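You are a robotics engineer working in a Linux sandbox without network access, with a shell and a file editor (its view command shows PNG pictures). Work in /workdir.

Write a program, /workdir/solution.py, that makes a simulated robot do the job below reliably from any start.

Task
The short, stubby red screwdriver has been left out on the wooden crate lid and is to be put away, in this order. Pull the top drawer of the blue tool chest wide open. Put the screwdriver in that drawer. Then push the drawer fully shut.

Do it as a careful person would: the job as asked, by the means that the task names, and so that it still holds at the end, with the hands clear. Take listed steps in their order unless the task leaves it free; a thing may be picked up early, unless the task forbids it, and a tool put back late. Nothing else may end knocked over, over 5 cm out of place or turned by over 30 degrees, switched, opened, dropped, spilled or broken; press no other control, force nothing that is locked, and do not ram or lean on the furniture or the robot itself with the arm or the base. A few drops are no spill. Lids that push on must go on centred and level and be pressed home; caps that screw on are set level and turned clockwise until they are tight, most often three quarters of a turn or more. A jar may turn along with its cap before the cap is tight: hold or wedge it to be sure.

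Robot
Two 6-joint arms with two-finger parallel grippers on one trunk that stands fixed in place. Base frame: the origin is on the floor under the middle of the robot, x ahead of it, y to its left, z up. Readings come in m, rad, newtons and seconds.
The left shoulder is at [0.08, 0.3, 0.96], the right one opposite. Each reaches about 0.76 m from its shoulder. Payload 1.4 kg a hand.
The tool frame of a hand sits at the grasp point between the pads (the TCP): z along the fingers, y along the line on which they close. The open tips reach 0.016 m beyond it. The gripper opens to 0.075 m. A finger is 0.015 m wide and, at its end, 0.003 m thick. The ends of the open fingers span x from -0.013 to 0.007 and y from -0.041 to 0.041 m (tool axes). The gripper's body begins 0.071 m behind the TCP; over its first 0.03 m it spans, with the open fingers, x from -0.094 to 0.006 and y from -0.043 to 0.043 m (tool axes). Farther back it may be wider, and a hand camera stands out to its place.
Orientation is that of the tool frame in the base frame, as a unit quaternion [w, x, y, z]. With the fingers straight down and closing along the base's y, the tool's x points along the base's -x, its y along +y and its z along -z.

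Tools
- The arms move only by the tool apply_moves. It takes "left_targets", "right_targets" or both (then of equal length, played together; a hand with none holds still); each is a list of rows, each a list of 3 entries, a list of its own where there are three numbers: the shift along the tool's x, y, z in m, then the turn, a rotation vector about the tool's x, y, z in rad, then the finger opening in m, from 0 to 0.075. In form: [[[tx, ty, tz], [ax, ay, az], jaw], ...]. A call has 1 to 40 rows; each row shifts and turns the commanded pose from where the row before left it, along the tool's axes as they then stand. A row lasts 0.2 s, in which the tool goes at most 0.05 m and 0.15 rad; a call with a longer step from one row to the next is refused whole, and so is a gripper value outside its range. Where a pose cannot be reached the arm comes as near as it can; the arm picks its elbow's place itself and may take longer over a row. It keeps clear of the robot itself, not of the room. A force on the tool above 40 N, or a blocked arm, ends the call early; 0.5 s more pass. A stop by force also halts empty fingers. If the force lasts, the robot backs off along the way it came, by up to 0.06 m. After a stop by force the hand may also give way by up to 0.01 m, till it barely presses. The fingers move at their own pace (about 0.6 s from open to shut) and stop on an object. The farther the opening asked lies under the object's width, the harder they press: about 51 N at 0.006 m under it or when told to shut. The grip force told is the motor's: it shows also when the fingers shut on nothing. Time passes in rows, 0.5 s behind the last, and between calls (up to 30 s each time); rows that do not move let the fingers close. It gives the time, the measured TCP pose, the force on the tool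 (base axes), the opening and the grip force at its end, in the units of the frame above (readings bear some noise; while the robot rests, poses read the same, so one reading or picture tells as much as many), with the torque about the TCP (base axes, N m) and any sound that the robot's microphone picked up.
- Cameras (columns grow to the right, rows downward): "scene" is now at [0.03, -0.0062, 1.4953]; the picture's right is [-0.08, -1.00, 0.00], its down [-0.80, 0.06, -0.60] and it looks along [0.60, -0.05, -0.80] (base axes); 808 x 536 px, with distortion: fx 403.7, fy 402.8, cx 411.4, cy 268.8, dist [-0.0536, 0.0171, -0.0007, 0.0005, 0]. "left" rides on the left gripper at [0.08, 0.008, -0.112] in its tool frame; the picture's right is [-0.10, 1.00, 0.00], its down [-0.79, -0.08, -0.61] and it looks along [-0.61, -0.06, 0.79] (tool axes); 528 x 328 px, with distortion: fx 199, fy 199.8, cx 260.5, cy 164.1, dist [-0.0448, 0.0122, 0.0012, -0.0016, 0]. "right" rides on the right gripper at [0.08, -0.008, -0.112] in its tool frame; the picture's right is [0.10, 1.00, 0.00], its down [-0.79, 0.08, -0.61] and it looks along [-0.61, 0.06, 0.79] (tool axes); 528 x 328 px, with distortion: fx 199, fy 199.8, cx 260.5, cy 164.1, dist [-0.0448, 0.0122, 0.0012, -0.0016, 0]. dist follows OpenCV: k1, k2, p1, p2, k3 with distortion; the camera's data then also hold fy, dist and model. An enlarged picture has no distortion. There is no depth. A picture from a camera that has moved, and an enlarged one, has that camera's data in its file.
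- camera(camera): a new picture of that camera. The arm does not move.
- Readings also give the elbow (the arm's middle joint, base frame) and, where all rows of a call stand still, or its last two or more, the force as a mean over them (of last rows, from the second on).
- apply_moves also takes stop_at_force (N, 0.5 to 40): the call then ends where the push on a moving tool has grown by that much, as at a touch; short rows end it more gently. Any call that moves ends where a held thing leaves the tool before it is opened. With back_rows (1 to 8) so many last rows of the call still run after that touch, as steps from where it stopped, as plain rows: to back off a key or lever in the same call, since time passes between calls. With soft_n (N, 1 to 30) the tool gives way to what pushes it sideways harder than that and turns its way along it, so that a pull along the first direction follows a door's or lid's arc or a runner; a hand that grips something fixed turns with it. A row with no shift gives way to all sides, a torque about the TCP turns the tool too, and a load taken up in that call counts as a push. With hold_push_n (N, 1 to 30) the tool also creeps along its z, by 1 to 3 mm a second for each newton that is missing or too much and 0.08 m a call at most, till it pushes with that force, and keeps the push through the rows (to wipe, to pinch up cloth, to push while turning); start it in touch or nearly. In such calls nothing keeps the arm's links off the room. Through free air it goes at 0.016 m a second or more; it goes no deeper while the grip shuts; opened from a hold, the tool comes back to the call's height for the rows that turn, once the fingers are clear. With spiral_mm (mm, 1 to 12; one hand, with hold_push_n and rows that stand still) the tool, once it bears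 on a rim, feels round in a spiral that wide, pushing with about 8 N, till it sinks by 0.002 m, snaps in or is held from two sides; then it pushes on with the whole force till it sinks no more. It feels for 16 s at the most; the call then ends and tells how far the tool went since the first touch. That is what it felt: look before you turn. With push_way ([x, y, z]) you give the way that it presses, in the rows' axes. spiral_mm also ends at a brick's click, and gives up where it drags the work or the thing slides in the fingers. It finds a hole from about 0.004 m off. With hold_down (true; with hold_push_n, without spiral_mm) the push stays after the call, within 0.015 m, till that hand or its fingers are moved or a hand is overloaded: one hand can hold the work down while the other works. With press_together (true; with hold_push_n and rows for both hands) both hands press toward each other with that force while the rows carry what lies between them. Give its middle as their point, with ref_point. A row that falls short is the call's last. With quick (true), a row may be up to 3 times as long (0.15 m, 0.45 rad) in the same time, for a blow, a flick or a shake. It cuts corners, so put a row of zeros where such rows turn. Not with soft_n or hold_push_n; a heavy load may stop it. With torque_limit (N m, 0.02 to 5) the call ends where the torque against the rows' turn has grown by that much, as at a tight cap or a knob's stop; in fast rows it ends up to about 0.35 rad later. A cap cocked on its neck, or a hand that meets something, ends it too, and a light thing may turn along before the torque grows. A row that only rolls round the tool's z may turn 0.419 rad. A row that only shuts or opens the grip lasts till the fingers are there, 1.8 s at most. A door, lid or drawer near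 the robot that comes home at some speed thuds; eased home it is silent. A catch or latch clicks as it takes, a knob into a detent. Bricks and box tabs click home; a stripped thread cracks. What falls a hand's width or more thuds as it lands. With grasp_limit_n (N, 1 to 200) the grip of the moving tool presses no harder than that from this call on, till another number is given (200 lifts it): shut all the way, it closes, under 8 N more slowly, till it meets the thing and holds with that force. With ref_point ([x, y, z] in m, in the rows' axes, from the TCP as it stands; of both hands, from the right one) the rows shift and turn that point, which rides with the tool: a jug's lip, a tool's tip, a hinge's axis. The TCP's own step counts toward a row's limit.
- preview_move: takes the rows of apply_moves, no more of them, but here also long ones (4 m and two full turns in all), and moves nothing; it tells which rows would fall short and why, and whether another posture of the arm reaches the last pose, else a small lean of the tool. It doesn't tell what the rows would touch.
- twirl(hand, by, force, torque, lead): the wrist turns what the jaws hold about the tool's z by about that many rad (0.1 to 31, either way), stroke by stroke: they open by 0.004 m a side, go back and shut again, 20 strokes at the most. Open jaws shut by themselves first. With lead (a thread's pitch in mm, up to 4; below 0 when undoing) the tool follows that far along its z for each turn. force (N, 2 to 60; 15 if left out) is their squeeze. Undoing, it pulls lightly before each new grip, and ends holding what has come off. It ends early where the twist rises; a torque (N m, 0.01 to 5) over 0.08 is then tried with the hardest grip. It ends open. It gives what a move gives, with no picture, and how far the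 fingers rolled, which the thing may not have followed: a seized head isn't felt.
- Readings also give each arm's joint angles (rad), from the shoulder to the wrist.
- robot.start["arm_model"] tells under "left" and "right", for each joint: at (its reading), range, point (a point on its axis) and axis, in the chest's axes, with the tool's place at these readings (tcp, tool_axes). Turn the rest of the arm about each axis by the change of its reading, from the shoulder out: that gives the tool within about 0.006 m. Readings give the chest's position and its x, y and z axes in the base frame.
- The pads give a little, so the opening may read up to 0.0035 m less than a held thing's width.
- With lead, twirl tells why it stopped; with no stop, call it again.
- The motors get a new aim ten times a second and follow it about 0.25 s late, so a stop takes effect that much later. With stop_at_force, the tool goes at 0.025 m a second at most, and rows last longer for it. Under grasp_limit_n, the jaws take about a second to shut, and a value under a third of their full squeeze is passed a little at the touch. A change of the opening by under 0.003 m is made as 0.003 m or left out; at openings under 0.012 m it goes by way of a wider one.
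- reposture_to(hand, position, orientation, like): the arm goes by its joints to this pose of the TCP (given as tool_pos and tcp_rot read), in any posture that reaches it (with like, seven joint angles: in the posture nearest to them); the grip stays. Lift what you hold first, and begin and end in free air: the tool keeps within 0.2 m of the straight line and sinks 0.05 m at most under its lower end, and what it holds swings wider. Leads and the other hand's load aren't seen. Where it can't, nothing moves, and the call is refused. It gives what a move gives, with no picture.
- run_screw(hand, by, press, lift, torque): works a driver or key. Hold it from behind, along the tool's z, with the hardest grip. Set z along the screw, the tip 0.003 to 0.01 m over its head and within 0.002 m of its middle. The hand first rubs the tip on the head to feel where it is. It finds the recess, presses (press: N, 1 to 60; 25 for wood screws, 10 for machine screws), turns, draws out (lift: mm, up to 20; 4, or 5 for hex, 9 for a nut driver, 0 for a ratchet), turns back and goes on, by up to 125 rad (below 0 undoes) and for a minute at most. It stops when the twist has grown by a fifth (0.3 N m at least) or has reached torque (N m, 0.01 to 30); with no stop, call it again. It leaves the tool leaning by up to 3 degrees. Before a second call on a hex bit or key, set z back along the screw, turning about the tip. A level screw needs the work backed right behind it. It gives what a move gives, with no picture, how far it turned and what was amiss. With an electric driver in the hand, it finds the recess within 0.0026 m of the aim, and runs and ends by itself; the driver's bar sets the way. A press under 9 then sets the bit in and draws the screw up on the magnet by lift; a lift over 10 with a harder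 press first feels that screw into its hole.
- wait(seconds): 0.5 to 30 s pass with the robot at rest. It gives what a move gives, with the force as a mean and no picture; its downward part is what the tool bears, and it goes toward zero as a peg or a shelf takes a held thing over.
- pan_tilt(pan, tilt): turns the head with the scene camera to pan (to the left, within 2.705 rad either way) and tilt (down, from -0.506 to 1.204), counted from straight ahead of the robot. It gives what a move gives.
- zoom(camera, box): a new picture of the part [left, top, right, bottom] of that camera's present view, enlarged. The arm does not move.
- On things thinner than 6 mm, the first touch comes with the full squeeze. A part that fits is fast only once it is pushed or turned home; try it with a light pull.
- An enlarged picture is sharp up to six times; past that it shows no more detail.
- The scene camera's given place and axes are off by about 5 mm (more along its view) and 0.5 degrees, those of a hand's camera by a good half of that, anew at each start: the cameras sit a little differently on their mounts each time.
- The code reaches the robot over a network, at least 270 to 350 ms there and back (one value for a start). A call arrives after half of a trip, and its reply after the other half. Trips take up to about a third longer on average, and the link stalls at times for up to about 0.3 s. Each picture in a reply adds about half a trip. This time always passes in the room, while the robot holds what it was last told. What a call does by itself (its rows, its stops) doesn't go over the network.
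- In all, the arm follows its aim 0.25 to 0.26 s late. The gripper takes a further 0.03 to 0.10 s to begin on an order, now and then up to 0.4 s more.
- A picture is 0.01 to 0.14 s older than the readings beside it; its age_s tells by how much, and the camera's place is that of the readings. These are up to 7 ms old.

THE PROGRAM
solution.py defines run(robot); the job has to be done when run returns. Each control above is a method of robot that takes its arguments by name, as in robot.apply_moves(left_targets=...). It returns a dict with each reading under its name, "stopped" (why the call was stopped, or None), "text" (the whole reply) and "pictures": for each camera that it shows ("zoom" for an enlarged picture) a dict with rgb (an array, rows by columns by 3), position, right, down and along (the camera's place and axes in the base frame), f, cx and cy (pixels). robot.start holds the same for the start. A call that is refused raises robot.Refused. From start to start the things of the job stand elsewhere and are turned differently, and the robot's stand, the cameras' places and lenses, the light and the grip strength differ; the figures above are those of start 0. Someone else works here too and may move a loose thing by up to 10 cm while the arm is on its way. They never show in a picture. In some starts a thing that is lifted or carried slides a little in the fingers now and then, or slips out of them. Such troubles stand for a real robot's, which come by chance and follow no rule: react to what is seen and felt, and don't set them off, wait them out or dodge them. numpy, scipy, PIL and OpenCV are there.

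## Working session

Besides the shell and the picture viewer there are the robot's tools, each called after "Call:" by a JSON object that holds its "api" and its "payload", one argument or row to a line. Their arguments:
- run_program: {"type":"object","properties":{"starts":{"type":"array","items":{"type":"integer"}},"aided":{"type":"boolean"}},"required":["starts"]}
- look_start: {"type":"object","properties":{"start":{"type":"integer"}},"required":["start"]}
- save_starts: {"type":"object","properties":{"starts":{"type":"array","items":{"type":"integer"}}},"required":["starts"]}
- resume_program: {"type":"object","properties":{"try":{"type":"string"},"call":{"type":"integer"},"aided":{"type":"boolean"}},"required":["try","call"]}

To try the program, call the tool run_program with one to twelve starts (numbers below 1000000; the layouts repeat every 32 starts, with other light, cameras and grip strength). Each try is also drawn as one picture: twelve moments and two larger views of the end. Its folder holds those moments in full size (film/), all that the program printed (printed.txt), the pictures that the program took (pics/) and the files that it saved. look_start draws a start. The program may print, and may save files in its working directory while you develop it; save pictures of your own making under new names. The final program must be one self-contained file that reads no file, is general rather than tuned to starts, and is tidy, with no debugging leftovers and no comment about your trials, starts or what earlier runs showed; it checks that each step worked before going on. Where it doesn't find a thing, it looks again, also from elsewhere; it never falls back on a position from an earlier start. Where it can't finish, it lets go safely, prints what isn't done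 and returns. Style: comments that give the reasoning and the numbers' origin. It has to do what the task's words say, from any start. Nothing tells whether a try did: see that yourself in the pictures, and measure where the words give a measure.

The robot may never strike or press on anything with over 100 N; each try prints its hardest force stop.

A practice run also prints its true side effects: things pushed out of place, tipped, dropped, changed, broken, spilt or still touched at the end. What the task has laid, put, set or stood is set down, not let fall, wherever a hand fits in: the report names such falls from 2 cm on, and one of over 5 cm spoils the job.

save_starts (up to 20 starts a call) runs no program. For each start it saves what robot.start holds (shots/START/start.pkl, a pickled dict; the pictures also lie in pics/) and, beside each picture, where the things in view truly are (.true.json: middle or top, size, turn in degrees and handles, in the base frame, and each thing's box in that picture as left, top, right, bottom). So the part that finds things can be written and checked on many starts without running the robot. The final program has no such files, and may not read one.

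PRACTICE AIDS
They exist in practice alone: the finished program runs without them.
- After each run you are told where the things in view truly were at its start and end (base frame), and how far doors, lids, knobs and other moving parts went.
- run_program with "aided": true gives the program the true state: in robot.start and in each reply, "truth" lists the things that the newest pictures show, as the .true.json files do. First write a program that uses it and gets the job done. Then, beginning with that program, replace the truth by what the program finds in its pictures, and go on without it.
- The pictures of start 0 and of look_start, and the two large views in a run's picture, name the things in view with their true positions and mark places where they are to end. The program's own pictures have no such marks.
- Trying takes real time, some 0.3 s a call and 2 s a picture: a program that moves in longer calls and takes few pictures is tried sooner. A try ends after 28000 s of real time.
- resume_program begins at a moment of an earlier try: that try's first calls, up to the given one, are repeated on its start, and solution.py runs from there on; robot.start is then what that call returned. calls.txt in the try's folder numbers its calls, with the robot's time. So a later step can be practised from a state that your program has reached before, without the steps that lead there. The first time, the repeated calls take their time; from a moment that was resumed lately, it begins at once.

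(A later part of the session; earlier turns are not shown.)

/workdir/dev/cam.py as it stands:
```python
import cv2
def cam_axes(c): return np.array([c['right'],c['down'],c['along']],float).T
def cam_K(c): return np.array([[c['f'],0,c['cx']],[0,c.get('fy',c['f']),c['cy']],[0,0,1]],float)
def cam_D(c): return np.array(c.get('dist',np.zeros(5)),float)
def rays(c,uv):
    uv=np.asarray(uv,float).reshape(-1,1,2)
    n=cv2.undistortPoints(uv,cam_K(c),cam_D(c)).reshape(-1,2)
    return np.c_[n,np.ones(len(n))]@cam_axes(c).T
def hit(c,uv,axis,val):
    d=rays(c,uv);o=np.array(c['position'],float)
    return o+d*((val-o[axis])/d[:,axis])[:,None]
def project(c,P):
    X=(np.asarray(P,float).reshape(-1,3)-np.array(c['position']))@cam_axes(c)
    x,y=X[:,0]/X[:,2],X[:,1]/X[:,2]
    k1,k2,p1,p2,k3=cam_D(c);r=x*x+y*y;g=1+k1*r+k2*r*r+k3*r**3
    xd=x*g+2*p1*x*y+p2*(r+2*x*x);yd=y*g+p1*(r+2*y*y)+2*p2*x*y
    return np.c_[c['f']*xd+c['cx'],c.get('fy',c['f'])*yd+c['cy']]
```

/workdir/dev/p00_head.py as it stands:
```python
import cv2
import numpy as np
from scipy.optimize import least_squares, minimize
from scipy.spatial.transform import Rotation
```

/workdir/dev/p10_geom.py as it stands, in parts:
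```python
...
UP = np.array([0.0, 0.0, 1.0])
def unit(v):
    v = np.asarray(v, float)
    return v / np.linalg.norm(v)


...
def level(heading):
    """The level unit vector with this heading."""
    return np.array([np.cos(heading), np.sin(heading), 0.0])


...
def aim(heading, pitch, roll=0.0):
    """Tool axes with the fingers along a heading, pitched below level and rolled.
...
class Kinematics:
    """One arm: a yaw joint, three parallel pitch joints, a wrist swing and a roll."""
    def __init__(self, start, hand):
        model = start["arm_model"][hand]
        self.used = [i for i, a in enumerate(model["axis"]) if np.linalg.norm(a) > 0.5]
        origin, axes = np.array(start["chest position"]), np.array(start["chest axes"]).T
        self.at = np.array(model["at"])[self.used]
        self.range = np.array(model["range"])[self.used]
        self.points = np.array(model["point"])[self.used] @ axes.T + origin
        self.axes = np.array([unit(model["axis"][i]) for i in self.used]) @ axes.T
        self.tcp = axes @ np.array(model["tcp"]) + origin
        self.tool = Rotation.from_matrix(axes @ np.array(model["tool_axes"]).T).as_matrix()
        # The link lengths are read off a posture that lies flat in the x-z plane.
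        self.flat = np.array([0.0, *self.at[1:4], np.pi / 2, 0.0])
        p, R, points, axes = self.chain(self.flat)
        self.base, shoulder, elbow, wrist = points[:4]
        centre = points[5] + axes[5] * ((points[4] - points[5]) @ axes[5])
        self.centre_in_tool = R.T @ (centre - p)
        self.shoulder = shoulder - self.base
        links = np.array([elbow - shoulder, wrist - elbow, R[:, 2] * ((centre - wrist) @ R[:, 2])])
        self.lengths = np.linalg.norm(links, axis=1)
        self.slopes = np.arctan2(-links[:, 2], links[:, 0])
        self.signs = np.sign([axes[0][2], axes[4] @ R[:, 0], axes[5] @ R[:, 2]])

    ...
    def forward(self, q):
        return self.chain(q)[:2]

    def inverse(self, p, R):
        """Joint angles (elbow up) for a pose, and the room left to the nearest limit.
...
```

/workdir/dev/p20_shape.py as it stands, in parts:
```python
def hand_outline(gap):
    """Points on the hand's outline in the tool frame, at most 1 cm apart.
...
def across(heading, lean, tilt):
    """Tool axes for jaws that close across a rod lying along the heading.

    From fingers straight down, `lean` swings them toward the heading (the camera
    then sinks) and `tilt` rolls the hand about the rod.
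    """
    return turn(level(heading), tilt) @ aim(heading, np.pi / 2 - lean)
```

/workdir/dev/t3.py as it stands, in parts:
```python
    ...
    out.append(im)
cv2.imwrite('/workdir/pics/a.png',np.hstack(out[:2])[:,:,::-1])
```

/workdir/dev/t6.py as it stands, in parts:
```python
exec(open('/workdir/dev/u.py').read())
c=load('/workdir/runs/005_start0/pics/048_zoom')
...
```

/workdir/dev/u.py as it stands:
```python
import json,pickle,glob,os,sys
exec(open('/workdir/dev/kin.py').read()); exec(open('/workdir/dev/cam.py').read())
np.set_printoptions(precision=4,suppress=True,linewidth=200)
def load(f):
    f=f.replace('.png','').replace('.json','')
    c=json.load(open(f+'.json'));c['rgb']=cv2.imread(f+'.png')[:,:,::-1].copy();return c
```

```bash
cd /workdir; cat > dev/t8.py <<'EOF'
import numpy as np,pickle
np.set_printoptions(precision=1,suppress=True,linewidth=220)
for s in (0,1,2):
    L=pickle.load(open(f'/workdir/runs/008_start{s}/log.pkl','rb'))
    E=np.array([l['qc']-l['q'] for l in L])*1000;D=np.diff(np.array([L[0]['q']]+[l['q'] for l in L]),axis=0)*1000
    big=np.array([l['tag']=='big' for l in L])
    print('start',s,'zero',E[0])
    for j in range(6):
        a=E[big&(D[:,j]>60),j];b=E[big&(D[:,j]<-60),j]
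        print('  j',j,'pos %.1f+-%.1f  neg %.1f+-%.1f'%(a.mean(),a.std(),b.mean(),b.std()))
    if s==0:
        for i in list(range(1,8))+list(range(len(L)-31,len(L)-4,1)):
            l=L[i];print(l['tag'],'cmd z %.1f'%(l['p'][2]*1000),'err',(l['pm']-l['p'])*1000,'z %.1f'%(l['pm'][2]*1000),'lag',E[i],'F',l['F'])
EOF
python3 dev/t8.py
```

```text
start 0 zero [ 1.9  0.1 -1.1  0.6  0.8  1.8]
  j 0 pos 3.6+-2.3  neg -2.6+-3.3
  j 1 pos 15.7+-6.4  neg -7.9+-6.4
  j 2 pos 5.9+-3.6  neg -11.9+-11.1
  j 3 pos 8.6+-5.9  neg -3.6+-5.8
  j 4 pos 5.7+-3.1  neg -5.4+-3.7
  j 5 pos 4.2+-2.9  neg -4.9+-2.9
big cmd z 908.6 err [-0.1 -2.4  2.5] z 911.1 lag [-3.2  6.8  2.7 -6.9  8.5  3.5] F [5.6, 0.3, 0.8]
small cmd z 904.6 err [-0.1 -2.1  3.5] z 908.1 lag [-1.2  9.5 -1.4 -4.5  8.5  3.5] F [1.6, -0.6, 1.4]
small cmd z 900.6 err [ 1.5 -1.8  5.6] z 906.2 lag [-3.2  9.4  6.3 -7.1  6.5  3.5] F [-3.9, -0.9, 1.3]
small cmd z 904.6 err [ 0.7 -1.8  1.8] z 906.4 lag [-1.2  6.5 -3.4  4.5  6.5  3.5] F [-2.3, -1.0, -0.7]
small cmd z 908.6 err [-1.2 -2.2 -2.5] z 906.1 lag [ -1.2   1.8 -11.3   7.1   6.5   3.5] F [1.2, 1.0, -1.5]
small cmd z 912.6 err [-1.  -2.1 -3.5] z 909.1 lag [-1.2 -2.7 -6.5  1.7  6.5  3.5] F [-2.8, -0.2, -2.1]
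small cmd z 916.6 err [-0.3 -1.5 -4.9] z 911.7 lag [-1.2 -6.9 -7.9  8.4  6.5  3.5] F [-1.1, -0.5, -0.9]
above cmd z 880.0 err [-0.6  1.1  1.2] z 881.2 lag [  3.   19.4 -25.6  22.2   3.8  -0. ] F [-3.6, 0.2, 0.1]
press cmd z 835.0 err [2.8 0.5 5.8] z 840.8 lag [ 3.  14.2  0.4  1.4  4.8 -2. ] F [-0.6, 1.9, 1.4]
press cmd z 832.0 err [2.4 0.9 4.9] z 836.9 lag [ 3.  12.4 -1.   3.7  4.8 -2. ] F [0.8, 0.6, 2.3]
press cmd z 829.0 err [3.  0.5 5.7] z 834.7 lag [ 3.  15.7  1.4  2.9  4.8 -2. ] F [0.3, 0.8, 2.6]
press cmd z 826.0 err [3.  0.6 8.5] z 834.5 lag [ 3.  18.1  6.7 -6.7  4.8 -2. ] F [1.6, 0.8, 4.6]
press cmd z 823.0 err [ 2.8  1.4 11.2] z 834.2 lag [  5.   22.5  11.8 -16.3   4.8  -2. ] F [-3.9, -0.1, 5.4]
press cmd z 820.0 err [ 2.9  0.9 14.2] z 834.2 lag [  3.   27.1  14.8 -23.9   4.8  -2. ] F [-0.1, 0.9, 5.9]
press cmd z 817.0 err [ 3.1  0.4 17.1] z 834.1 lag [  3.   31.8  17.6 -31.4   4.8  -2. ] F [3.4, 0.8, 9.4]
press cmd z 814.0 err [ 3.   0.4 19.8] z 833.8 lag [  3.   36.6  22.3 -39.9   4.8  -2. ] F [0.8, 0.6, 8.9]
press cmd z 811.0 err [ 2.9  0.5 22.2] z 833.2 lag [  3.   43.4  23.9 -45.3   4.8  -2. ] F [1.5, 1.1, 11.7]
press cmd z 808.0 err [ 3.   0.5 25.1] z 833.1 lag [  3.   48.4  28.3 -52.6   4.8  -2. ] F [2.1, 1.0, 12.6]
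press cmd z 805.0 err [ 3.   0.5 27.9] z 832.9 lag [  3.   53.4  30.5 -61.9   4.8  -2. ] F [2.9, 0.8, 13.8]
press cmd z 802.0 err [ 3.1  0.4 30.8] z 832.8 lag [  3.   56.6  34.6 -70.2   4.8  -2. ] F [0.8, 1.6, 13.4]
press cmd z 799.0 err [ 3.2  0.4 33.5] z 832.5 lag [  3.   61.8  38.6 -79.4   4.8  -2. ] F [1.2, 1.7, 14.9]
press cmd z 796.0 err [ 3.2  0.6 36. ] z 832.0 lag [  3.   70.2  35.4 -79.5   4.8  -2. ] F [0.6, 1.1, 17.6]
press cmd z 793.0 err [ 3.2  0.6 38.9] z 831.9 lag [  3.   75.6  39.  -88.6   4.8  -2. ] F [1.5, 0.7, 17.0]
press cmd z 796.0 err [ 3.2  0.6 36.2] z 832.2 lag [  3.   70.2  35.4 -79.5   4.8  -2. ] F [1.2, 1.7, 15.9]
press cmd z 799.0 err [ 3.1  0.8 33.4] z 832.4 lag [  3.   66.8  31.6 -72.4   6.8  -2. ] F [0.3, 1.0, 15.6]
press cmd z 802.0 err [ 3.   0.7 30.5] z 832.5 lag [  3.   61.6  27.6 -63.2   6.8  -2. ] F [0.1, 1.0, 13.7]
press cmd z 805.0 err [ 2.9  0.7 27.8] z 832.8 lag [  3.   56.4  23.5 -53.9   6.8  -2. ] F [-0.2, 0.2, 12.4]
press cmd z 808.0 err [ 3.   0.4 25.4] z 833.4 lag [  3.   53.4  19.3 -45.6   6.8  -2. ] F [-1.4, 1.0, 12.1]
press cmd z 811.0 err [ 2.9  0.4 22.7] z 833.7 lag [  3.   48.4  14.9 -36.3   6.8  -2. ] F [-1.2, 0.7, 8.9]
press cmd z 814.0 err [ 2.9  0.4 19.9] z 833.9 lag [  3.   43.6  10.3 -28.9   6.8  -2. ] F [-1.0, 0.8, 7.1]
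press cmd z 817.0 err [ 2.8  0.5 16.9] z 833.9 lag [  3.   38.8   5.6 -19.4   6.8  -2. ] F [-1.2, -0.1, 6.7]
press cmd z 820.0 err [ 2.7  0.5 14.1] z 834.1 lag [ 3.  36.1  0.8 -9.9  4.8 -2. ] F [-3.1, 0.7, 5.3]
press cmd z 823.0 err [ 2.6  0.3 11.6] z 834.6 lag [ 3.  31.5 -2.2 -2.3  4.8 -2. ] F [-3.1, 0.4, 3.2]
press cmd z 826.0 err [2.5 0.4 8.7] z 834.7 lag [ 3.  27.1 -7.3  7.3  4.8 -2. ] F [-4.9, 0.8, 3.4]
start 1 zero [-0.   0.2  1.2  0.2 -1.2 -0. ]
  j 0 pos 3.5+-1.8  neg -4.5+-3.4
  j 1 pos 14.3+-2.9  neg -8.9+-6.0
  j 2 pos 6.0+-5.4  neg -10.9+-5.0
  j 3 pos 8.5+-5.3  neg 1.4+-7.3
  j 4 pos 2.7+-2.2  neg -6.1+-2.5
  j 5 pos 5.1+-2.8  neg -4.0+-3.4
start 2 zero [-0.3  1.3 -1.7  3.2 -1.2 -1.3]
  j 0 pos 1.9+-2.0  neg -5.2+-2.8
  j 1 pos 18.9+-6.9  neg -7.6+-7.7
  j 2 pos 4.1+-6.5  neg -20.5+-11.3
  j 3 pos 15.6+-7.9  neg 1.7+-6.4
  j 4 pos 1.8+-3.7  neg -6.1+-2.6
  j 5 pos 5.3+-2.8  neg -7.1+-2.6
```

```bash
cd /workdir; cat > dev/t9.py <<'EOF'
exec(open('/workdir/dev/u.py').read())
for s in (0,1,2):
    L=pickle.load(open(f'/workdir/runs/008_start{s}/log.pkl','rb'))
    print(s,[round(l['pm'][2],4) for l in L if l['tag']=='press'][:15])
c=load('/workdir/runs/003_start0/pics/009_scene')
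xs=np.arange(1.3,0.2,-0.001);ys=np.arange(1.0,0.0,-0.001)
Y,X=np.meshgrid(ys,xs);uv=project(c,np.c_[X.ravel(),Y.ravel(),np.full(X.size,0.8)]).reshape(X.shape+(2,)).astype(np.float32)
im=cv2.remap(c['rgb'],uv[...,0],uv[...,1],cv2.INTER_CUBIC)
for k in range(3,13):
    cv2.putText(im,'x%.1f'%(k/10),(960,int(1300-k*100)),0,0.45,(255,0,0));cv2.line(im,(940,1300-k*100),(1000,1300-k*100),(255,0,0))
for k in range(1,10):
    cv2.putText(im,'y%.1f'%(k/10),(1000-k*100,1090),0,0.45,(255,0,0));cv2.line(im,(1000-k*100,1050),(1000-k*100,1100),(255,0,0))
cv2.imwrite('/workdir/pics/a.png',im[200:,:,::-1])
EOF
python3 dev/t9.py
```

```text
0 [np.float64(0.8408), np.float64(0.8369), np.float64(0.8347), np.float64(0.8345), np.float64(0.8342), np.float64(0.8342), np.float64(0.8341), np.float64(0.8338), np.float64(0.8332), np.float64(0.8331), np.float64(0.8329), np.float64(0.8328), np.float64(0.8325), np.float64(0.832), np.float64(0.8319)]
1 [np.float64(0.8415), np.float64(0.8375), np.float64(0.8356), np.float64(0.8353), np.float64(0.8351), np.float64(0.8347), np.float64(0.8345), np.float64(0.8343), np.float64(0.8342), np.float64(0.8339), np.float64(0.8336), np.float64(0.8334), np.float64(0.8331), np.float64(0.8328), np.float64(0.8326)]
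2 [np.float64(0.8407), np.float64(0.8382), np.float64(0.8356), np.float64(0.8355), np.float64(0.8354), np.float64(0.8351), np.float64(0.8347), np.float64(0.8345), np.float64(0.8343), np.float64(0.8345), np.float64(0.8344), np.float64(0.8341), np.float64(0.8336), np.float64(0.8334), np.float64(0.8331)]
```

View /workdir/pics/a.png

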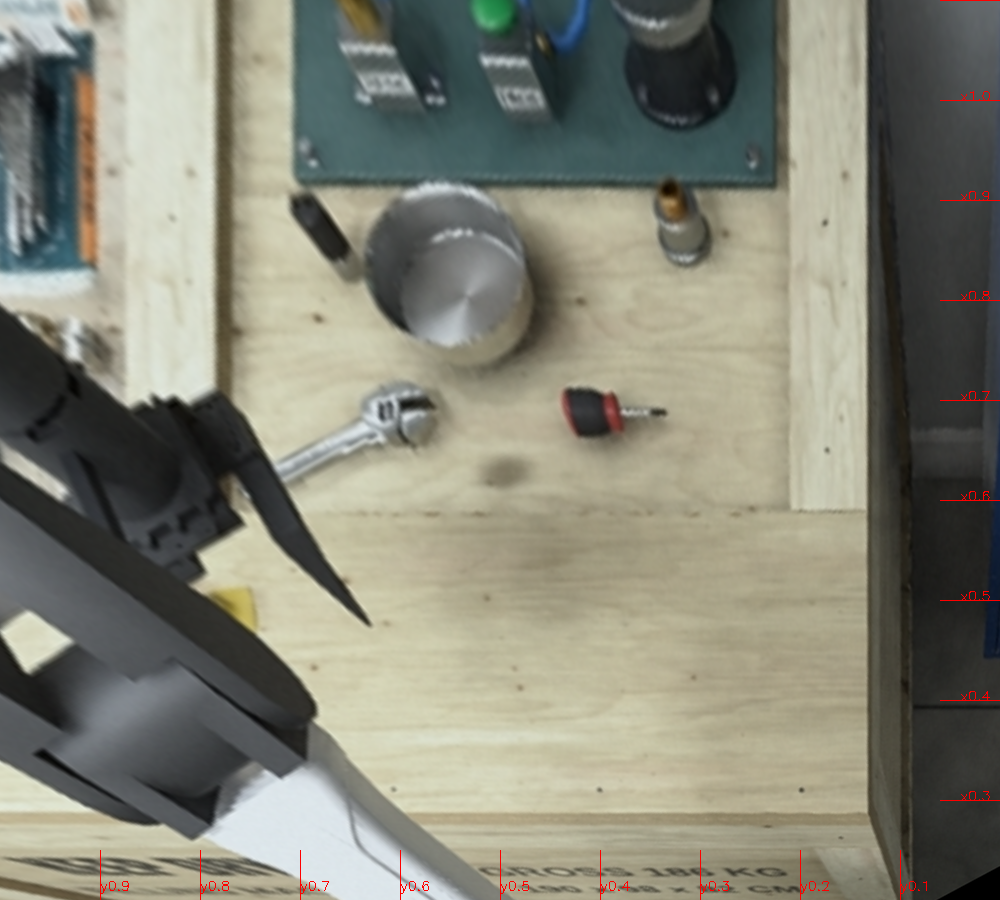

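```bash
cd /workdir; cat > dev/t10.py <<'EOF'
exec(open('/workdir/dev/u.py').read())
c=load('/workdir/runs/003_start0/pics/010_zoom')
A=hit(c,[[1150-808,819-539],[1358-808,887-539]],2,0.8165);print(A,np.linalg.norm(A[1]-A[0]))
a=unit(A[1]-A[0]);print(np.degrees(np.arctan2(a[1],a[0])));v=unit(A[0]-c['position']);n=unit(np.cross(a,v));print('view.axis',v@a)
ss=np.arange(-0.01,0.105,1/10000);rr=np.arange(-0.025,0.025,1/10000)
S,Rr=np.meshgrid(ss,rr);P=A[0]+S[...,None]*a+Rr[...,None]*n
uv=project(c,P.reshape(-1,3)).reshape(S.shape+(2,)).astype(np.float32)
im=cv2.remap(c['rgb'],uv[...,0],uv[...,1],cv2.INTER_CUBIC)
for k in range(0,105,5):
    x=100+k*10;cv2.line(im,(x,0),(x,500),(0,160,255),1);cv2.putText(im,str(k),(x+2,12),0,0.45,(0,0,255))
for k in range(-20,21,5):
    y=250+k*10;cv2.line(im,(0,y),(1150,y),(0,160,255),1);cv2.putText(im,str(k),(0,y),0,0.45,(0,0,255))
cv2.imwrite('/workdir/pics/a.png',im[:,:,::-1])
EOF
python3 dev/t10.py
```

```text
[[0.667  0.4233 0.8165]
 [0.6725 0.3248 0.8165]] 0.09865473227729894
-86.7988214972641
view.axis -0.34061518166104676
```

View /workdir/pics/a.png

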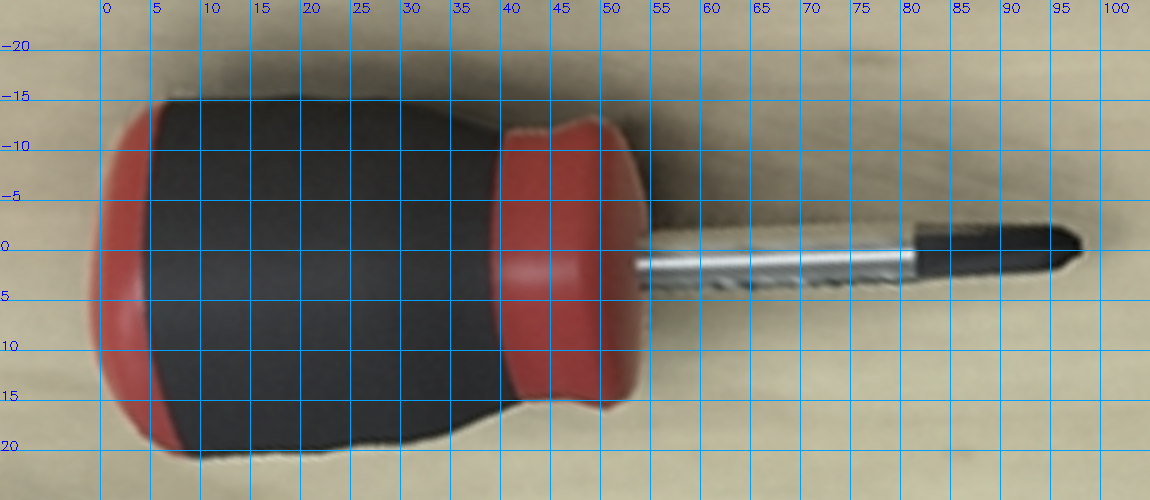

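```bash
cd /workdir; cat > dev/p30_cam.py <<'EOF'
def camera_axes(pic):
    return np.array([pic["right"], pic["down"], pic["along"]], float).T


def rays(pic, pixels):
    """Base-frame directions through pixels, scaled to one unit along the view."""
    matrix = np.array([[pic["f"], 0, pic["cx"]], [0, pic.get("fy", pic["f"]), pic["cy"]], [0, 0, 1]])
    flat = cv2.undistortPoints(np.asarray(pixels, float).reshape(-1, 1, 2), matrix,
                               np.asarray(pic.get("dist", np.zeros(5)), float)).reshape(-1, 2)
    return np.c_[flat, np.ones(len(flat))] @ camera_axes(pic).T


def at_height(pic, pixels, z):
    """Where the rays through pixels meet the level plane at this height."""
    d = rays(pic, pixels)
    return pic["position"] + d * ((z - pic["position"][2]) / d[:, 2:])


def project(pic, points):
    """Pixels of base-frame points; points far outside the view stay outside."""
    local = (np.asarray(points, float) - pic["position"]) @ camera_axes(pic)
    depth = np.maximum(local[..., 2], 1e-3)
    x, y = np.clip(local[..., 0] / depth, -3, 3), np.clip(local[..., 1] / depth, -3, 3)
    if "dist" in pic:
        k1, k2, p1, p2, k3 = pic["dist"]
        r = x * x + y * y
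        gain = 1 + r * (k1 + r * (k2 + r * k3))
        x, y = (x * gain + 2 * p1 * x * y + p2 * (r + 2 * x * x),
                y * gain + 2 * p2 * x * y + p1 * (r + 2 * y * y))
    return np.stack([pic["f"] * x + pic["cx"], pic.get("fy", pic["f"]) * y + pic["cy"]], -1)


def sample(pic, image, points):
    """The image's values where a 2-d grid of base-frame points shows; 0 outside it."""
    uv = project(pic, points).astype(np.float32)
    return cv2.remap(image, uv[..., 0], uv[..., 1], cv2.INTER_LINEAR)
EOF
cat > /tmp/b2.py <<'EOF'

def run(robot):
    import pickle
    s=robot.start;K={h:Kinematics(s,h) for h in('left','right')};D={}
    def qR(q): return Rotation.from_quat([q[1],q[2],q[3],q[0]]).as_matrix()
    C={h:(np.array(s[h+'_tool_pos']),qR(s[h+'_tcp_rot'])) for h in K}
    def go(h,p1,R1,jaw=0.075):
        nonlocal s
        p,R=C[h];q0=K[h].inverse(p,R)[0];q1=K[h].inverse(np.array(p1),R1)[0]
        n=int(max(2,np.ceil(abs(q1-q0).sum()/0.1)));n=min(n,40)
        rows=[]
        for i in range(1,n+1):
            pn,Rn=K[h].forward(q0+(q1-q0)*i/n)
            rows.append([(R.T@(pn-p)).tolist(),Rotation.from_matrix(R.T@Rn).as_rotvec().tolist(),jaw]);p,R=pn,Rn
        s=robot.apply_moves(**{h+'_targets':rows});C[h]=(p,R)
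    def keep(n,r,c,h=None):
        D[n]=dict(pic=r['pictures'][c],truth=r.get('truth'),p=h and s[h+'_tool_pos'],q=h and s[h+'_tcp_rot']);return D[n]['pic']
    def zoom(n,cam,pic,P,half,h=None):
        u,v=project(pic,P);H,W=pic['rgb'].shape[:2];hv=half*H/W
        u=np.clip(u,half,W-half);v=np.clip(v,hv,H-hv)
        keep(n,robot.zoom(camera=cam,box=[int(u-half),int(v-hv),int(u+half),int(v+hv)]),'zoom',h)
    r=np.radians
    go('left',[0.40,0.32,0.96],aim(0,r(65)))
    go('left',np.array([0.06,0.3,0.96])+0.34*level(r(60)),aim(r(60),r(55)))
    robot.pan_tilt(pan=-0.3,tilt=0.7)
    pic=keep('chest',robot.camera(camera='scene'),'scene')
    hd=np.array([t for t in D['chest']['truth'] if t['name']=='top tool chest drawer'][0]['handles'][0])
    zoom('chest_z','scene',pic,hd,170)
    robot.pan_tilt(pan=0.55,tilt=0.85)
    pic=keep('lid',robot.camera(camera='scene'),'scene')
    t=[t for t in D['lid']['truth'] if 'stubby' in t['name']][0]
    zoom('lid_z','scene',pic,np.array(t['centre']),68)
    go('right',[0.55,-0.3,0.95],aim(0,r(45)),0.05)
    go('right',hd+[-0.06,0,0.01]+[0,-0.3-hd[1],0],aim(0,r(10),-np.pi/2),0.05)
    pic=keep('pull',robot.camera(camera='right'),'right','right')
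    zoom('pull_z','right',pic,np.array([hd[0],-0.3,hd[2]]),130,'right')
    G=np.array(t['handles'][0]);b=None;body=hand_outline(0.06);body=body[body[:,2]<-0.03]
    for flip in (0,np.pi):
      for sk in (0,-15,15,-30,30):
        for lean in range(-20,61,5):
          for tilt in range(-35,36,5):
            R=across(r(t['yaw'])+flip+r(sk),r(lean),r(tilt));p=G-0.006*R[:,2]
            pre=p-0.06*unit(R[:,2]-UP*0.5)
            if K['left'].inverse(pre,R)[1]<0.05 or K['left'].inverse(p,R)[1]<-0.1 or (body@R[2]+p[2]).min()<0.808: continue
            c=abs(tilt)+0.3*abs(lean)+0.5*abs(sk)
            if b is None or c<b[0]: b=(c,pre,R)
    go('left',[0.45,0.35,0.96],aim(0,r(55)),0.06)
    go('left',b[1],b[2],0.06)
    pic=keep('near',robot.camera(camera='left'),'left','left')
    zoom('near_z','left',pic,np.array(t['centre']),110,'left')
    pickle.dump(D,open('data.pkl','wb'))
EOF
cat dev/p00_head.py dev/p10_geom.py dev/p20_shape.py dev/p30_cam.py /tmp/b2.py > solution.py
```

```text
(no output)
```

Call:
{"api": "run_program", "payload": {
  "starts": [1,2,3,4,5,9,16,18,23,24],
  "aided": true
}}

```text
start 1: the program ran to its end; ended at 36 s after 16 calls; force stops 0; side effects: none; picture: runs/009_start1/film.png
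truly, at the start (base frame, m): top tool chest drawer middle [0.961, -0.21, 0.872], slid to 0.0 (shut 0.0, open 0.375); stubby screwdriver middle [0.725, 0.391, 0.816], turned 13.0 degrees
truly, at the end (base frame, m): top tool chest drawer middle [0.961, -0.21, 0.872], slid to 0.0 (shut 0.0, open 0.375); stubby screwdriver middle [0.725, 0.391, 0.816], turned 13.0 degrees; nut driver middle [0.885, -0.212, 0.975], turned -91.0 degrees; bronze bush middle [0.85, 0.45, 0.832], slid to 0.0 (shut 0.0, open 0.012); rod gland middle [0.85, 0.45, 0.815], turned -90.0 degrees; second tool chest drawer middle [0.961, -0.21, 0.779], slid to 0.0 (shut 0.0, open 0.375); spirit level middle [1.018, -0.288, 0.986], turned -93.0 degrees; steel parts dish middle [0.841, 0.63, 0.821], turned -90.0 degrees; third tool chest drawer middle [0.961, -0.21, 0.685], slid to 0.0 (shut 0.0, open 0.375); press ram middle [1.0, 0.45, 1.016], slid to -0.0 (shut 0.0, open 0.06); press button middle [0.977, 0.595, 0.869], slid to -0.0 (shut 0.0, open 0.006); adjustable spanner middle [0.701, 0.76, 0.808], turned -65.0 degrees; fourth tool chest drawer middle [0.961, -0.21, 0.592], slid to 0.0 (shut 0.0, open 0.375); pressure switch middle [0.881, 0.75, 0.83], turned -90.0 degrees; tape measure middle [1.138, -0.134, 0.993], turned -97.0 degrees
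truly, parts that move: top tool chest drawer slides from 0 (shut) to 375 (open) mm: 0 at the start, 0 to 0 on the way, 0 at the end; second tool chest drawer slides from 0 (shut) to 375 (open) mm: 0 at the start, 0 to 0 on the way, 0 at the end; third tool chest drawer slides from 0 (shut) to 375 (open) mm: 0 at the start, 0 to 0 on the way, 0 at the end; fourth tool chest drawer slides from 0 (shut) to 375 (open) mm: 0 at the start, 0 to 0 on the way, 0 at the end; bronze bush slides from 0 (shut) to 12 (open) mm: 0 at the start, 0 to 0 on the way, 0 at the end; press ram slides from 0 (shut) to 60 (open) mm: -0 at the start, -0 to -0 on the way, -0 at the end; press button slides from 0 (shut) to 6 (open) mm: -0 at the start, -0 to -0 on the way, -0 at the end

start 2: the program ran to its end; ended at 40 s after 16 calls; force stops 0; side effects: none; picture: runs/009_start2/film.png
truly, at the start (base frame, m): top tool chest drawer middle [0.961, -0.26, 0.872], slid to 0.0 (shut 0.0, open 0.375); stubby screwdriver middle [0.685, 0.384, 0.816], turned -96.0 degrees
truly, at the end (base frame, m): top tool chest drawer middle [0.961, -0.26, 0.872], slid to 0.0 (shut 0.0, open 0.375); stubby screwdriver middle [0.685, 0.384, 0.816], turned -96.0 degrees; nut driver middle [0.885, -0.262, 0.975], turned -91.0 degrees; bronze bush middle [0.85, 0.4, 0.832], slid to 0.0 (shut 0.0, open 0.012); rod gland middle [0.85, 0.4, 0.815], turned -90.0 degrees; steel parts dish middle [0.78, 0.604, 0.821], turned -90.0 degrees; 13 mm ratchet socket middle [0.913, -0.51, 0.974], turned -83.0 degrees; second tool chest drawer middle [0.961, -0.26, 0.779], slid to 0.0 (shut 0.0, open 0.375); spirit level middle [1.018, -0.338, 0.986], turned -93.0 degrees; adjustable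 spanner middle [0.64, 0.734, 0.808], turned -65.0 degrees; third tool chest drawer middle [0.961, -0.26, 0.685], slid to 0.0 (shut 0.0, open 0.375); pressure switch middle [0.82, 0.724, 0.83], turned -90.0 degrees; press ram middle [1.0, 0.4, 1.016], slid to -0.0 (shut 0.0, open 0.06); brass blanking cap middle [0.985, 0.67, 0.868], turned -90.0 degrees; fourth tool chest drawer middle [0.961, -0.26, 0.592], slid to 0.0 (shut 0.0, open 0.375); tape measure middle [1.138, -0.184, 0.993], turned -97.0 degrees
truly, parts that move: top tool chest drawer slides from 0 (shut) to 375 (open) mm: 0 at the start, 0 to 0 on the way, 0 at the end; second tool chest drawer slides from 0 (shut) to 375 (open) mm: 0 at the start, 0 to 0 on the way, 0 at the end; third tool chest drawer slides from 0 (shut) to 375 (open) mm: 0 at the start, 0 to 0 on the way, 0 at the end; fourth tool chest drawer slides from 0 (shut) to 375 (open) mm: 0 at the start, 0 to 0 on the way, 0 at the end; bronze bush slides from 0 (shut) to 12 (open) mm: 0 at the start, 0 to 0 on the way, 0 at the end; press button slides from 0 (shut) to 6 (open) mm: -0 at the start, -0 to -0 on the way, -0 at the end; press ram slides from 0 (shut) to 60 (open) mm: -0 at the start, -0 to -0 on the way, -0 at the end

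start 3: the program ran to its end; ended at 40 s after 16 calls; force stops 0; side effects: none; picture: runs/009_start3/film.png
truly, at the start (base frame, m): top tool chest drawer middle [0.961, -0.26, 0.872], slid to 0.0 (shut 0.0, open 0.375); stubby screwdriver middle [0.66, 0.424, 0.816], turned 139.0 degrees
truly, at the end (base frame, m): top tool chest drawer middle [0.961, -0.26, 0.872], slid to 0.0 (shut 0.0, open 0.375); stubby screwdriver middle [0.66, 0.424, 0.816], turned 139.0 degrees; nut driver middle [0.885, -0.262, 0.975], turned -91.0 degrees; bronze bush middle [0.85, 0.4, 0.832], slid to 0.0 (shut 0.0, open 0.012); rod gland middle [0.85, 0.4, 0.815], turned -90.0 degrees; steel parts dish middle [0.832, 0.58, 0.821], turned -90.0 degrees; adjustable spanner middle [0.692, 0.71, 0.808], turned -65.0 degrees; second tool chest drawer middle [0.961, -0.26, 0.779], slid to 0.0 (shut 0.0, open 0.375); spirit level middle [1.018, -0.338, 0.986], turned -93.0 degrees; press button middle [0.977, 0.545, 0.869], slid to -0.0 (shut 0.0, open 0.006); third tool chest drawer middle [0.961, -0.26, 0.685], slid to 0.0 (shut 0.0, open 0.375); press ram middle [1.0, 0.4, 1.016], slid to -0.0 (shut 0.0, open 0.06); brass blanking cap middle [0.985, 0.67, 0.868], turned -90.0 degrees; fourth tool chest drawer middle [0.961, -0.26, 0.592], slid to 0.0 (shut 0.0, open 0.375); tape measure middle [1.138, -0.184, 0.993], turned -97.0 degrees
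truly, parts that move: top tool chest drawer slides from 0 (shut) to 375 (open) mm: 0 at the start, 0 to 0 on the way, 0 at the end; second tool chest drawer slides from 0 (shut) to 375 (open) mm: 0 at the start, 0 to 0 on the way, 0 at the end; third tool chest drawer slides from 0 (shut) to 375 (open) mm: 0 at the start, 0 to 0 on the way, 0 at the end; fourth tool chest drawer slides from 0 (shut) to 375 (open) mm: 0 at the start, 0 to 0 on the way, 0 at the end; bronze bush slides from 0 (shut) to 12 (open) mm: 0 at the start, 0 to 0 on the way, 0 at the end; press button slides from 0 (shut) to 6 (open) mm: -0 at the start, -0 to -0 on the way, -0 at the end; press ram slides from 0 (shut) to 60 (open) mm: -0 at the start, -0 to -0 on the way, -0 at the end

start 4: the program ran to its end; ended at 40 s after 16 calls; force stops 0; side effects: none; picture: runs/009_start4/film.png
truly, at the start (base frame, m): top tool chest drawer middle [0.961, -0.36, 0.872], slid to 0.0 (shut 0.0, open 0.375); stubby screwdriver middle [0.699, 0.373, 0.816], turned -106.0 degrees; adjustable spanner middle [0.64, 0.65, 0.808], turned -65.0 degrees; steel parts dish middle [0.78, 0.52, 0.821], turned -90.0 degrees
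truly, at the end (base frame, m): top tool chest drawer middle [0.961, -0.36, 0.872], slid to 0.0 (shut 0.0, open 0.375); stubby screwdriver middle [0.699, 0.373, 0.816], turned -106.0 degrees; steel parts dish middle [0.78, 0.52, 0.821], turned -90.0 degrees; nut driver middle [0.885, -0.362, 0.975], turned -91.0 degrees; bronze bush middle [0.85, 0.3, 0.832], slid to 0.0 (shut 0.0, open 0.012); rod gland middle [0.85, 0.3, 0.815], turned -90.0 degrees; adjustable spanner middle [0.64, 0.65, 0.808], turned -65.0 degrees; pressure switch middle [0.82, 0.64, 0.83], turned -90.0 degrees; second tool chest drawer middle [0.961, -0.36, 0.779], slid to 0.0 (shut 0.0, open 0.375); press button middle [0.977, 0.445, 0.869], slid to -0.0 (shut 0.0, open 0.006); spirit level middle [1.018, -0.438, 0.986], turned -93.0 degrees; third tool chest drawer middle [0.961, -0.36, 0.685], slid to 0.0 (shut 0.0, open 0.375); brass blanking cap middle [0.985, 0.57, 0.868], turned -90.0 degrees; press ram middle [1.0, 0.3, 1.016], slid to -0.0 (shut 0.0, open 0.06); tape measure middle [1.138, -0.284, 0.993], turned -97.0 degrees; fourth tool chest drawer middle [0.961, -0.36, 0.592], slid to 0.0 (shut 0.0, open 0.375)
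truly, parts that move: top tool chest drawer slides from 0 (shut) to 375 (open) mm: 0 at the start, 0 to 0 on the way, 0 at the end; second tool chest drawer slides from 0 (shut) to 375 (open) mm: 0 at the start, 0 to 0 on the way, 0 at the end; third tool chest drawer slides from 0 (shut) to 375 (open) mm: 0 at the start, 0 to 0 on the way, 0 at the end; fourth tool chest drawer slides from 0 (shut) to 375 (open) mm: 0 at the start, 0 to 0 on the way, 0 at the end; bronze bush slides from 0 (shut) to 12 (open) mm: 0 at the start, 0 to 0 on the way, 0 at the end; press button slides from 0 (shut) to 6 (open) mm: -0 at the start, -0 to -0 on the way, -0 at the end; press ram slides from 0 (shut) to 60 (open) mm: -0 at the start, -0 to -0 on the way, -0 at the end

start 5: the program ran to its end; ended at 39 s after 16 calls; force stops 0; side effects: none; picture: runs/009_start5/film.png
truly, at the start (base frame, m): top tool chest drawer middle [0.961, -0.26, 0.872], slid to 0.0 (shut 0.0, open 0.375); stubby screwdriver middle [0.625, 0.488, 0.816], turned -145.0 degrees; adjustable spanner middle [0.64, 0.676, 0.808], turned -65.0 degrees
truly, at the end (base frame, m): top tool chest drawer middle [0.961, -0.26, 0.872], slid to 0.0 (shut 0.0, open 0.375); stubby screwdriver middle [0.625, 0.488, 0.816], turned -145.0 degrees; nut driver middle [0.885, -0.262, 0.975], turned -91.0 degrees; steel parts dish middle [0.78, 0.546, 0.821], turned -90.0 degrees; adjustable spanner middle [0.64, 0.676, 0.808], turned -65.0 degrees; bronze bush middle [0.85, 0.4, 0.832], slid to 0.0 (shut 0.0, open 0.012); rod gland middle [0.85, 0.4, 0.815], turned -90.0 degrees; second tool chest drawer middle [0.961, -0.26, 0.779], slid to 0.0 (shut 0.0, open 0.375); pressure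 switch middle [0.82, 0.666, 0.83], turned -90.0 degrees; spirit level middle [1.018, -0.338, 0.986], turned -93.0 degrees; third tool chest drawer middle [0.961, -0.26, 0.685], slid to 0.0 (shut 0.0, open 0.375); press button middle [0.977, 0.545, 0.869], slid to -0.0 (shut 0.0, open 0.006); fourth tool chest drawer middle [0.961, -0.26, 0.592], slid to 0.0 (shut 0.0, open 0.375); press ram middle [1.0, 0.4, 1.016], slid to -0.0 (shut 0.0, open 0.06); brass blanking cap middle [0.985, 0.67, 0.868], turned -90.0 degrees; tape measure middle [1.138, -0.184, 0.993], turned -97.0 degrees
truly, parts that move: top tool chest drawer slides from 0 (shut) to 375 (open) mm: 0 at the start, 0 to 0 on the way, 0 at the end; second tool chest drawer slides from 0 (shut) to 375 (open) mm: 0 at the start, 0 to 0 on the way, 0 at the end; third tool chest drawer slides from 0 (shut) to 375 (open) mm: 0 at the start, 0 to 0 on the way, 0 at the end; fourth tool chest drawer slides from 0 (shut) to 375 (open) mm: 0 at the start, 0 to 0 on the way, 0 at the end; bronze bush slides from 0 (shut) to 12 (open) mm: 0 at the start, 0 to 0 on the way, 0 at the end; press button slides from 0 (shut) to 6 (open) mm: -0 at the start, -0 to -0 on the way, -0 at the end; press ram slides from 0 (shut) to 60 (open) mm: -0 at the start, -0 to -0 on the way, -0 at the end

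start 9: the program ran to its end; ended at 39 s after 16 calls; force stops 0; side effects: none; picture: runs/009_start9/film.png
truly, at the start (base frame, m): top tool chest drawer middle [0.961, -0.21, 0.872], slid to 0.0 (shut 0.0, open 0.375); stubby screwdriver middle [0.662, 0.521, 0.816], turned 137.0 degrees
truly, at the end (base frame, m): top tool chest drawer middle [0.961, -0.21, 0.872], slid to 0.0 (shut 0.0, open 0.375); stubby screwdriver middle [0.662, 0.521, 0.816], turned 137.0 degrees; nut driver middle [0.885, -0.212, 0.975], turned -91.0 degrees; bronze bush middle [0.85, 0.45, 0.832], slid to 0.0 (shut 0.0, open 0.012); rod gland middle [0.85, 0.45, 0.815], turned -90.0 degrees; steel parts dish middle [0.78, 0.669, 0.821], turned -90.0 degrees; second tool chest drawer middle [0.961, -0.21, 0.779], slid to 0.0 (shut 0.0, open 0.375); spirit level middle [1.018, -0.288, 0.986], turned -93.0 degrees; pressure switch middle [0.82, 0.789, 0.83], turned -90.0 degrees; press button middle [0.977, 0.595, 0.869], slid to -0.0 (shut 0.0, open 0.006); third tool chest drawer middle [0.961, -0.21, 0.685], slid to 0.0 (shut 0.0, open 0.375); press ram middle [1.0, 0.45, 1.016], slid to -0.0 (shut 0.0, open 0.06); brass blanking cap middle [0.985, 0.72, 0.868], turned -90.0 degrees; fourth tool chest drawer middle [0.961, -0.21, 0.592], slid to 0.0 (shut 0.0, open 0.375); tape measure middle [1.138, -0.134, 0.993], turned -97.0 degrees
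truly, parts that move: top tool chest drawer slides from 0 (shut) to 375 (open) mm: 0 at the start, 0 to 0 on the way, 0 at the end; second tool chest drawer slides from 0 (shut) to 375 (open) mm: 0 at the start, 0 to 0 on the way, 0 at the end; third tool chest drawer slides from 0 (shut) to 375 (open) mm: 0 at the start, 0 to 0 on the way, 0 at the end; fourth tool chest drawer slides from 0 (shut) to 375 (open) mm: 0 at the start, 0 to 0 on the way, 0 at the end; bronze bush slides from 0 (shut) to 12 (open) mm: 0 at the start, 0 to 0 on the way, 0 at the end; press button slides from 0 (shut) to 6 (open) mm: -0 at the start, -0 to -0 on the way, -0 at the end; press ram slides from 0 (shut) to 60 (open) mm: -0 at the start, -0 to -0 on the way, -0 at the end

start 16: the program ran to its end; ended at 37 s after 16 calls; force stops 0; side effects: none; picture: runs/009_start16/film.png
truly, at the start (base frame, m): top tool chest drawer middle [0.961, -0.36, 0.872], slid to 0.0 (shut 0.0, open 0.375); stubby screwdriver middle [0.747, 0.319, 0.816], turned -162.0 degrees; adjustable spanner middle [0.685, 0.61, 0.808], turned -65.0 degrees
truly, at the end (base frame, m): top tool chest drawer middle [0.961, -0.36, 0.872], slid to 0.0 (shut 0.0, open 0.375); stubby screwdriver middle [0.747, 0.319, 0.816], turned -162.0 degrees; bronze bush middle [0.85, 0.3, 0.832], slid to 0.0 (shut 0.0, open 0.012); rod gland middle [0.85, 0.3, 0.815], turned -90.0 degrees; nut driver middle [0.885, -0.362, 0.975], turned -91.0 degrees; steel parts dish middle [0.825, 0.48, 0.821], turned -90.0 degrees; second tool chest drawer middle [0.961, -0.36, 0.779], slid to 0.0 (shut 0.0, open 0.375); press button middle [0.977, 0.445, 0.869], slid to -0.0 (shut 0.0, open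 0.006); adjustable spanner middle [0.685, 0.61, 0.808], turned -65.0 degrees; pressure switch middle [0.865, 0.6, 0.83], turned -90.0 degrees; press ram middle [1.0, 0.3, 1.016], slid to -0.0 (shut 0.0, open 0.06); spirit level middle [1.018, -0.438, 0.986], turned -93.0 degrees; third tool chest drawer middle [0.961, -0.36, 0.685], slid to 0.0 (shut 0.0, open 0.375); brass blanking cap middle [0.985, 0.57, 0.868], turned -90.0 degrees; fourth tool chest drawer middle [0.961, -0.36, 0.592], slid to 0.0 (shut 0.0, open 0.375); tape measure middle [1.138, -0.284, 0.993], turned -97.0 degrees
truly, parts that move: top tool chest drawer slides from 0 (shut) to 375 (open) mm: 0 at the start, 0 to 0 on the way, 0 at the end; second tool chest drawer slides from 0 (shut) to 375 (open) mm: 0 at the start, 0 to 0 on the way, 0 at the end; third tool chest drawer slides from 0 (shut) to 375 (open) mm: 0 at the start, 0 to 0 on the way, 0 at the end; fourth tool chest drawer slides from 0 (shut) to 375 (open) mm: 0 at the start, 0 to 0 on the way, 0 at the end; bronze bush slides from 0 (shut) to 12 (open) mm: 0 at the start, 0 to 0 on the way, 0 at the end; press button slides from 0 (shut) to 6 (open) mm: -0 at the start, -0 to -0 on the way, -0 at the end; press ram slides from 0 (shut) to 60 (open) mm: -0 at the start, -0 to -0 on the way, -0 at the end

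start 18: the program ran to its end; ended at 41 s after 16 calls; force stops 0; side effects: none; picture: runs/009_start18/film.png
truly, at the start (base frame, m): top tool chest drawer middle [0.961, -0.26, 0.872], slid to 0.0 (shut 0.0, open 0.375); adjustable spanner middle [0.64, 0.676, 0.808], turned -65.0 degrees
truly, at the end (base frame, m): top tool chest drawer middle [0.961, -0.26, 0.872], slid to 0.0 (shut 0.0, open 0.375); stubby screwdriver middle [0.638, 0.452, 0.816], turned 77.0 degrees; nut driver middle [0.885, -0.262, 0.975], turned -91.0 degrees; steel parts dish middle [0.78, 0.546, 0.821], turned -90.0 degrees; bronze bush middle [0.85, 0.4, 0.832], slid to 0.0 (shut 0.0, open 0.012); rod gland middle [0.85, 0.4, 0.815], turned -90.0 degrees; adjustable spanner middle [0.64, 0.676, 0.808], turned -65.0 degrees; second tool chest drawer middle [0.961, -0.26, 0.779], slid to 0.0 (shut 0.0, open 0.375); spirit level middle [1.018, -0.338, 0.986], turned -93.0 degrees; pressure switch middle [0.82, 0.666, 0.83], turned -90.0 degrees; third tool chest drawer middle [0.961, -0.26, 0.685], slid to 0.0 (shut 0.0, open 0.375); fourth tool chest drawer middle [0.961, -0.26, 0.592], slid to 0.0 (shut 0.0, open 0.375); press ram middle [1.0, 0.4, 1.016], slid to -0.0 (shut 0.0, open 0.06); tape measure middle [1.138, -0.184, 0.993], turned -97.0 degrees; brass blanking cap middle [0.985, 0.67, 0.868], turned -90.0 degrees
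truly, parts that move: top tool chest drawer slides from 0 (shut) to 375 (open) mm: 0 at the start, 0 to 0 on the way, 0 at the end; second tool chest drawer slides from 0 (shut) to 375 (open) mm: 0 at the start, 0 to 0 on the way, 0 at the end; third tool chest drawer slides from 0 (shut) to 375 (open) mm: 0 at the start, 0 to 0 on the way, 0 at the end; fourth tool chest drawer slides from 0 (shut) to 375 (open) mm: 0 at the start, 0 to 0 on the way, 0 at the end; bronze bush slides from 0 (shut) to 12 (open) mm: 0 at the start, 0 to 0 on the way, 0 at the end; press button slides from 0 (shut) to 6 (open) mm: -0 at the start, -0 to -0 on the way, -0 at the end; press ram slides from 0 (shut) to 60 (open) mm: -0 at the start, -0 to -0 on the way, -0 at the end

start 23: the program ran to its end; ended at 36 s after 16 calls; force stops 0; side effects: none; picture: runs/009_start23/film.png
truly, at the start (base frame, m): top tool chest drawer middle [0.861, -0.26, 0.872], slid to 0.0 (shut 0.0, open 0.375); stubby screwdriver middle [0.657, 0.382, 0.816], turned -168.0 degrees; bronze bush middle [0.75, 0.4, 0.832], slid to 0.0 (shut 0.0, open 0.012); rod gland middle [0.75, 0.4, 0.815], turned -90.0 degrees; nut driver middle [0.785, -0.262, 0.975], turned -91.0 degrees; steel parts dish middle [0.733, 0.58, 0.821], turned -90.0 degrees; adjustable spanner middle [0.593, 0.71, 0.808], turned -65.0 degrees
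truly, at the end (base frame, m): top tool chest drawer middle [0.861, -0.26, 0.872], slid to 0.0 (shut 0.0, open 0.375); stubby screwdriver middle [0.661, 0.447, 0.816], turned -172.0 degrees; bronze bush middle [0.75, 0.4, 0.832], slid to 0.0 (shut 0.0, open 0.012); rod gland middle [0.75, 0.4, 0.815], turned -90.0 degrees; nut driver middle [0.785, -0.262, 0.975], turned -91.0 degrees; steel parts dish middle [0.733, 0.58, 0.821], turned -90.0 degrees; second tool chest drawer middle [0.861, -0.26, 0.779], slid to 0.0 (shut 0.0, open 0.375); press ram middle [0.9, 0.4, 1.016], slid to -0.0 (shut 0.0, open 0.06); spirit level middle [0.918, -0.338, 0.986], turned -93.0 degrees; adjustable spanner middle [0.593, 0.71, 0.808], turned -65.0 degrees; third tool chest drawer middle [0.861, -0.26, 0.685], slid to 0.0 (shut 0.0, open 0.375); pressure switch middle [0.773, 0.7, 0.83], turned -90.0 degrees; brass blanking cap middle [0.885, 0.67, 0.868], turned -90.0 degrees; fourth tool chest drawer middle [0.861, -0.26, 0.592], slid to 0.0 (shut 0.0, open 0.375); pressure knob middle [0.98, 0.617, 0.986], turned to 0.0 degrees (shut 0.0, open 270.0); tape measure middle [1.038, -0.184, 0.993], turned -97.0 degrees
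truly, parts that move: top tool chest drawer slides from 0 (shut) to 375 (open) mm: 0 at the start, 0 to 0 on the way, 0 at the end; bronze bush slides from 0 (shut) to 12 (open) mm: 0 at the start, 0 to 0 on the way, 0 at the end; second tool chest drawer slides from 0 (shut) to 375 (open) mm: 0 at the start, 0 to 0 on the way, 0 at the end; third tool chest drawer slides from 0 (shut) to 375 (open) mm: 0 at the start, 0 to 0 on the way, 0 at the end; fourth tool chest drawer slides from 0 (shut) to 375 (open) mm: 0 at the start, 0 to 0 on the way, 0 at the end; press button slides from 0 (shut) to 6 (open) mm: -0 at the start, -0 to -0 on the way, -0 at the end; press ram slides from 0 (shut) to 60 (open) mm: -0 at the start, -0 to -0 on the way, -0 at the end; pressure knob turns from 0 (shut) to 270 (open) degrees: 0 at the start, 0 to 0 on the way, 0 at the end

start 24: the program ran to its end; ended at 39 s after 16 calls; force stops 0; side effects: none; picture: runs/009_start24/film.png
truly, at the start (base frame, m): top tool chest drawer middle [0.911, -0.21, 0.872], slid to 0.0 (shut 0.0, open 0.375); stubby screwdriver middle [0.564, 0.506, 0.816], turned 105.0 degrees; bronze bush middle [0.8, 0.45, 0.832], slid to 0.0 (shut 0.0, open 0.012); rod gland middle [0.8, 0.45, 0.815], turned -90.0 degrees
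truly, at the end (base frame, m): top tool chest drawer middle [0.911, -0.21, 0.872], slid to 0.0 (shut 0.0, open 0.375); stubby screwdriver middle [0.564, 0.506, 0.816], turned 105.0 degrees; nut driver middle [0.835, -0.212, 0.975], turned -91.0 degrees; bronze bush middle [0.8, 0.45, 0.832], slid to 0.0 (shut 0.0, open 0.012); rod gland middle [0.8, 0.45, 0.815], turned -90.0 degrees; second tool chest drawer middle [0.911, -0.21, 0.779], slid to 0.0 (shut 0.0, open 0.375); spirit level middle [0.968, -0.288, 0.986], turned -93.0 degrees; steel parts dish middle [0.796, 0.63, 0.821], turned -90.0 degrees; adjustable spanner middle [0.656, 0.76, 0.808], turned -65.0 degrees; third tool chest drawer middle [0.911, -0.21, 0.685], slid to 0.0 (shut 0.0, open 0.375); press button middle [0.927, 0.595, 0.869], slid to -0.0 (shut 0.0, open 0.006); pressure switch middle [0.836, 0.75, 0.83], turned -90.0 degrees; press ram middle [0.95, 0.45, 1.016], slid to -0.0 (shut 0.0, open 0.06); fourth tool chest drawer middle [0.911, -0.21, 0.592], slid to 0.0 (shut 0.0, open 0.375); tape measure middle [1.088, -0.134, 0.993], turned -97.0 degrees; brass blanking cap middle [0.935, 0.72, 0.868], turned -90.0 degrees
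truly, parts that move: top tool chest drawer slides from 0 (shut) to 375 (open) mm: 0 at the start, 0 to 0 on the way, 0 at the end; bronze bush slides from 0 (shut) to 12 (open) mm: 0 at the start, 0 to 0 on the way, 0 at the end; second tool chest drawer slides from 0 (shut) to 375 (open) mm: 0 at the start, 0 to 0 on the way, 0 at the end; third tool chest drawer slides from 0 (shut) to 375 (open) mm: 0 at the start, 0 to 0 on the way, 0 at the end; fourth tool chest drawer slides from 0 (shut) to 375 (open) mm: 0 at the start, 0 to 0 on the way, 0 at the end; press button slides from 0 (shut) to 6 (open) mm: -0 at the start, -0 to -0 on the way, -0 at the end; press ram slides from 0 (shut) to 60 (open) mm: -0 at the start, -0 to -0 on the way, -0 at the end
```

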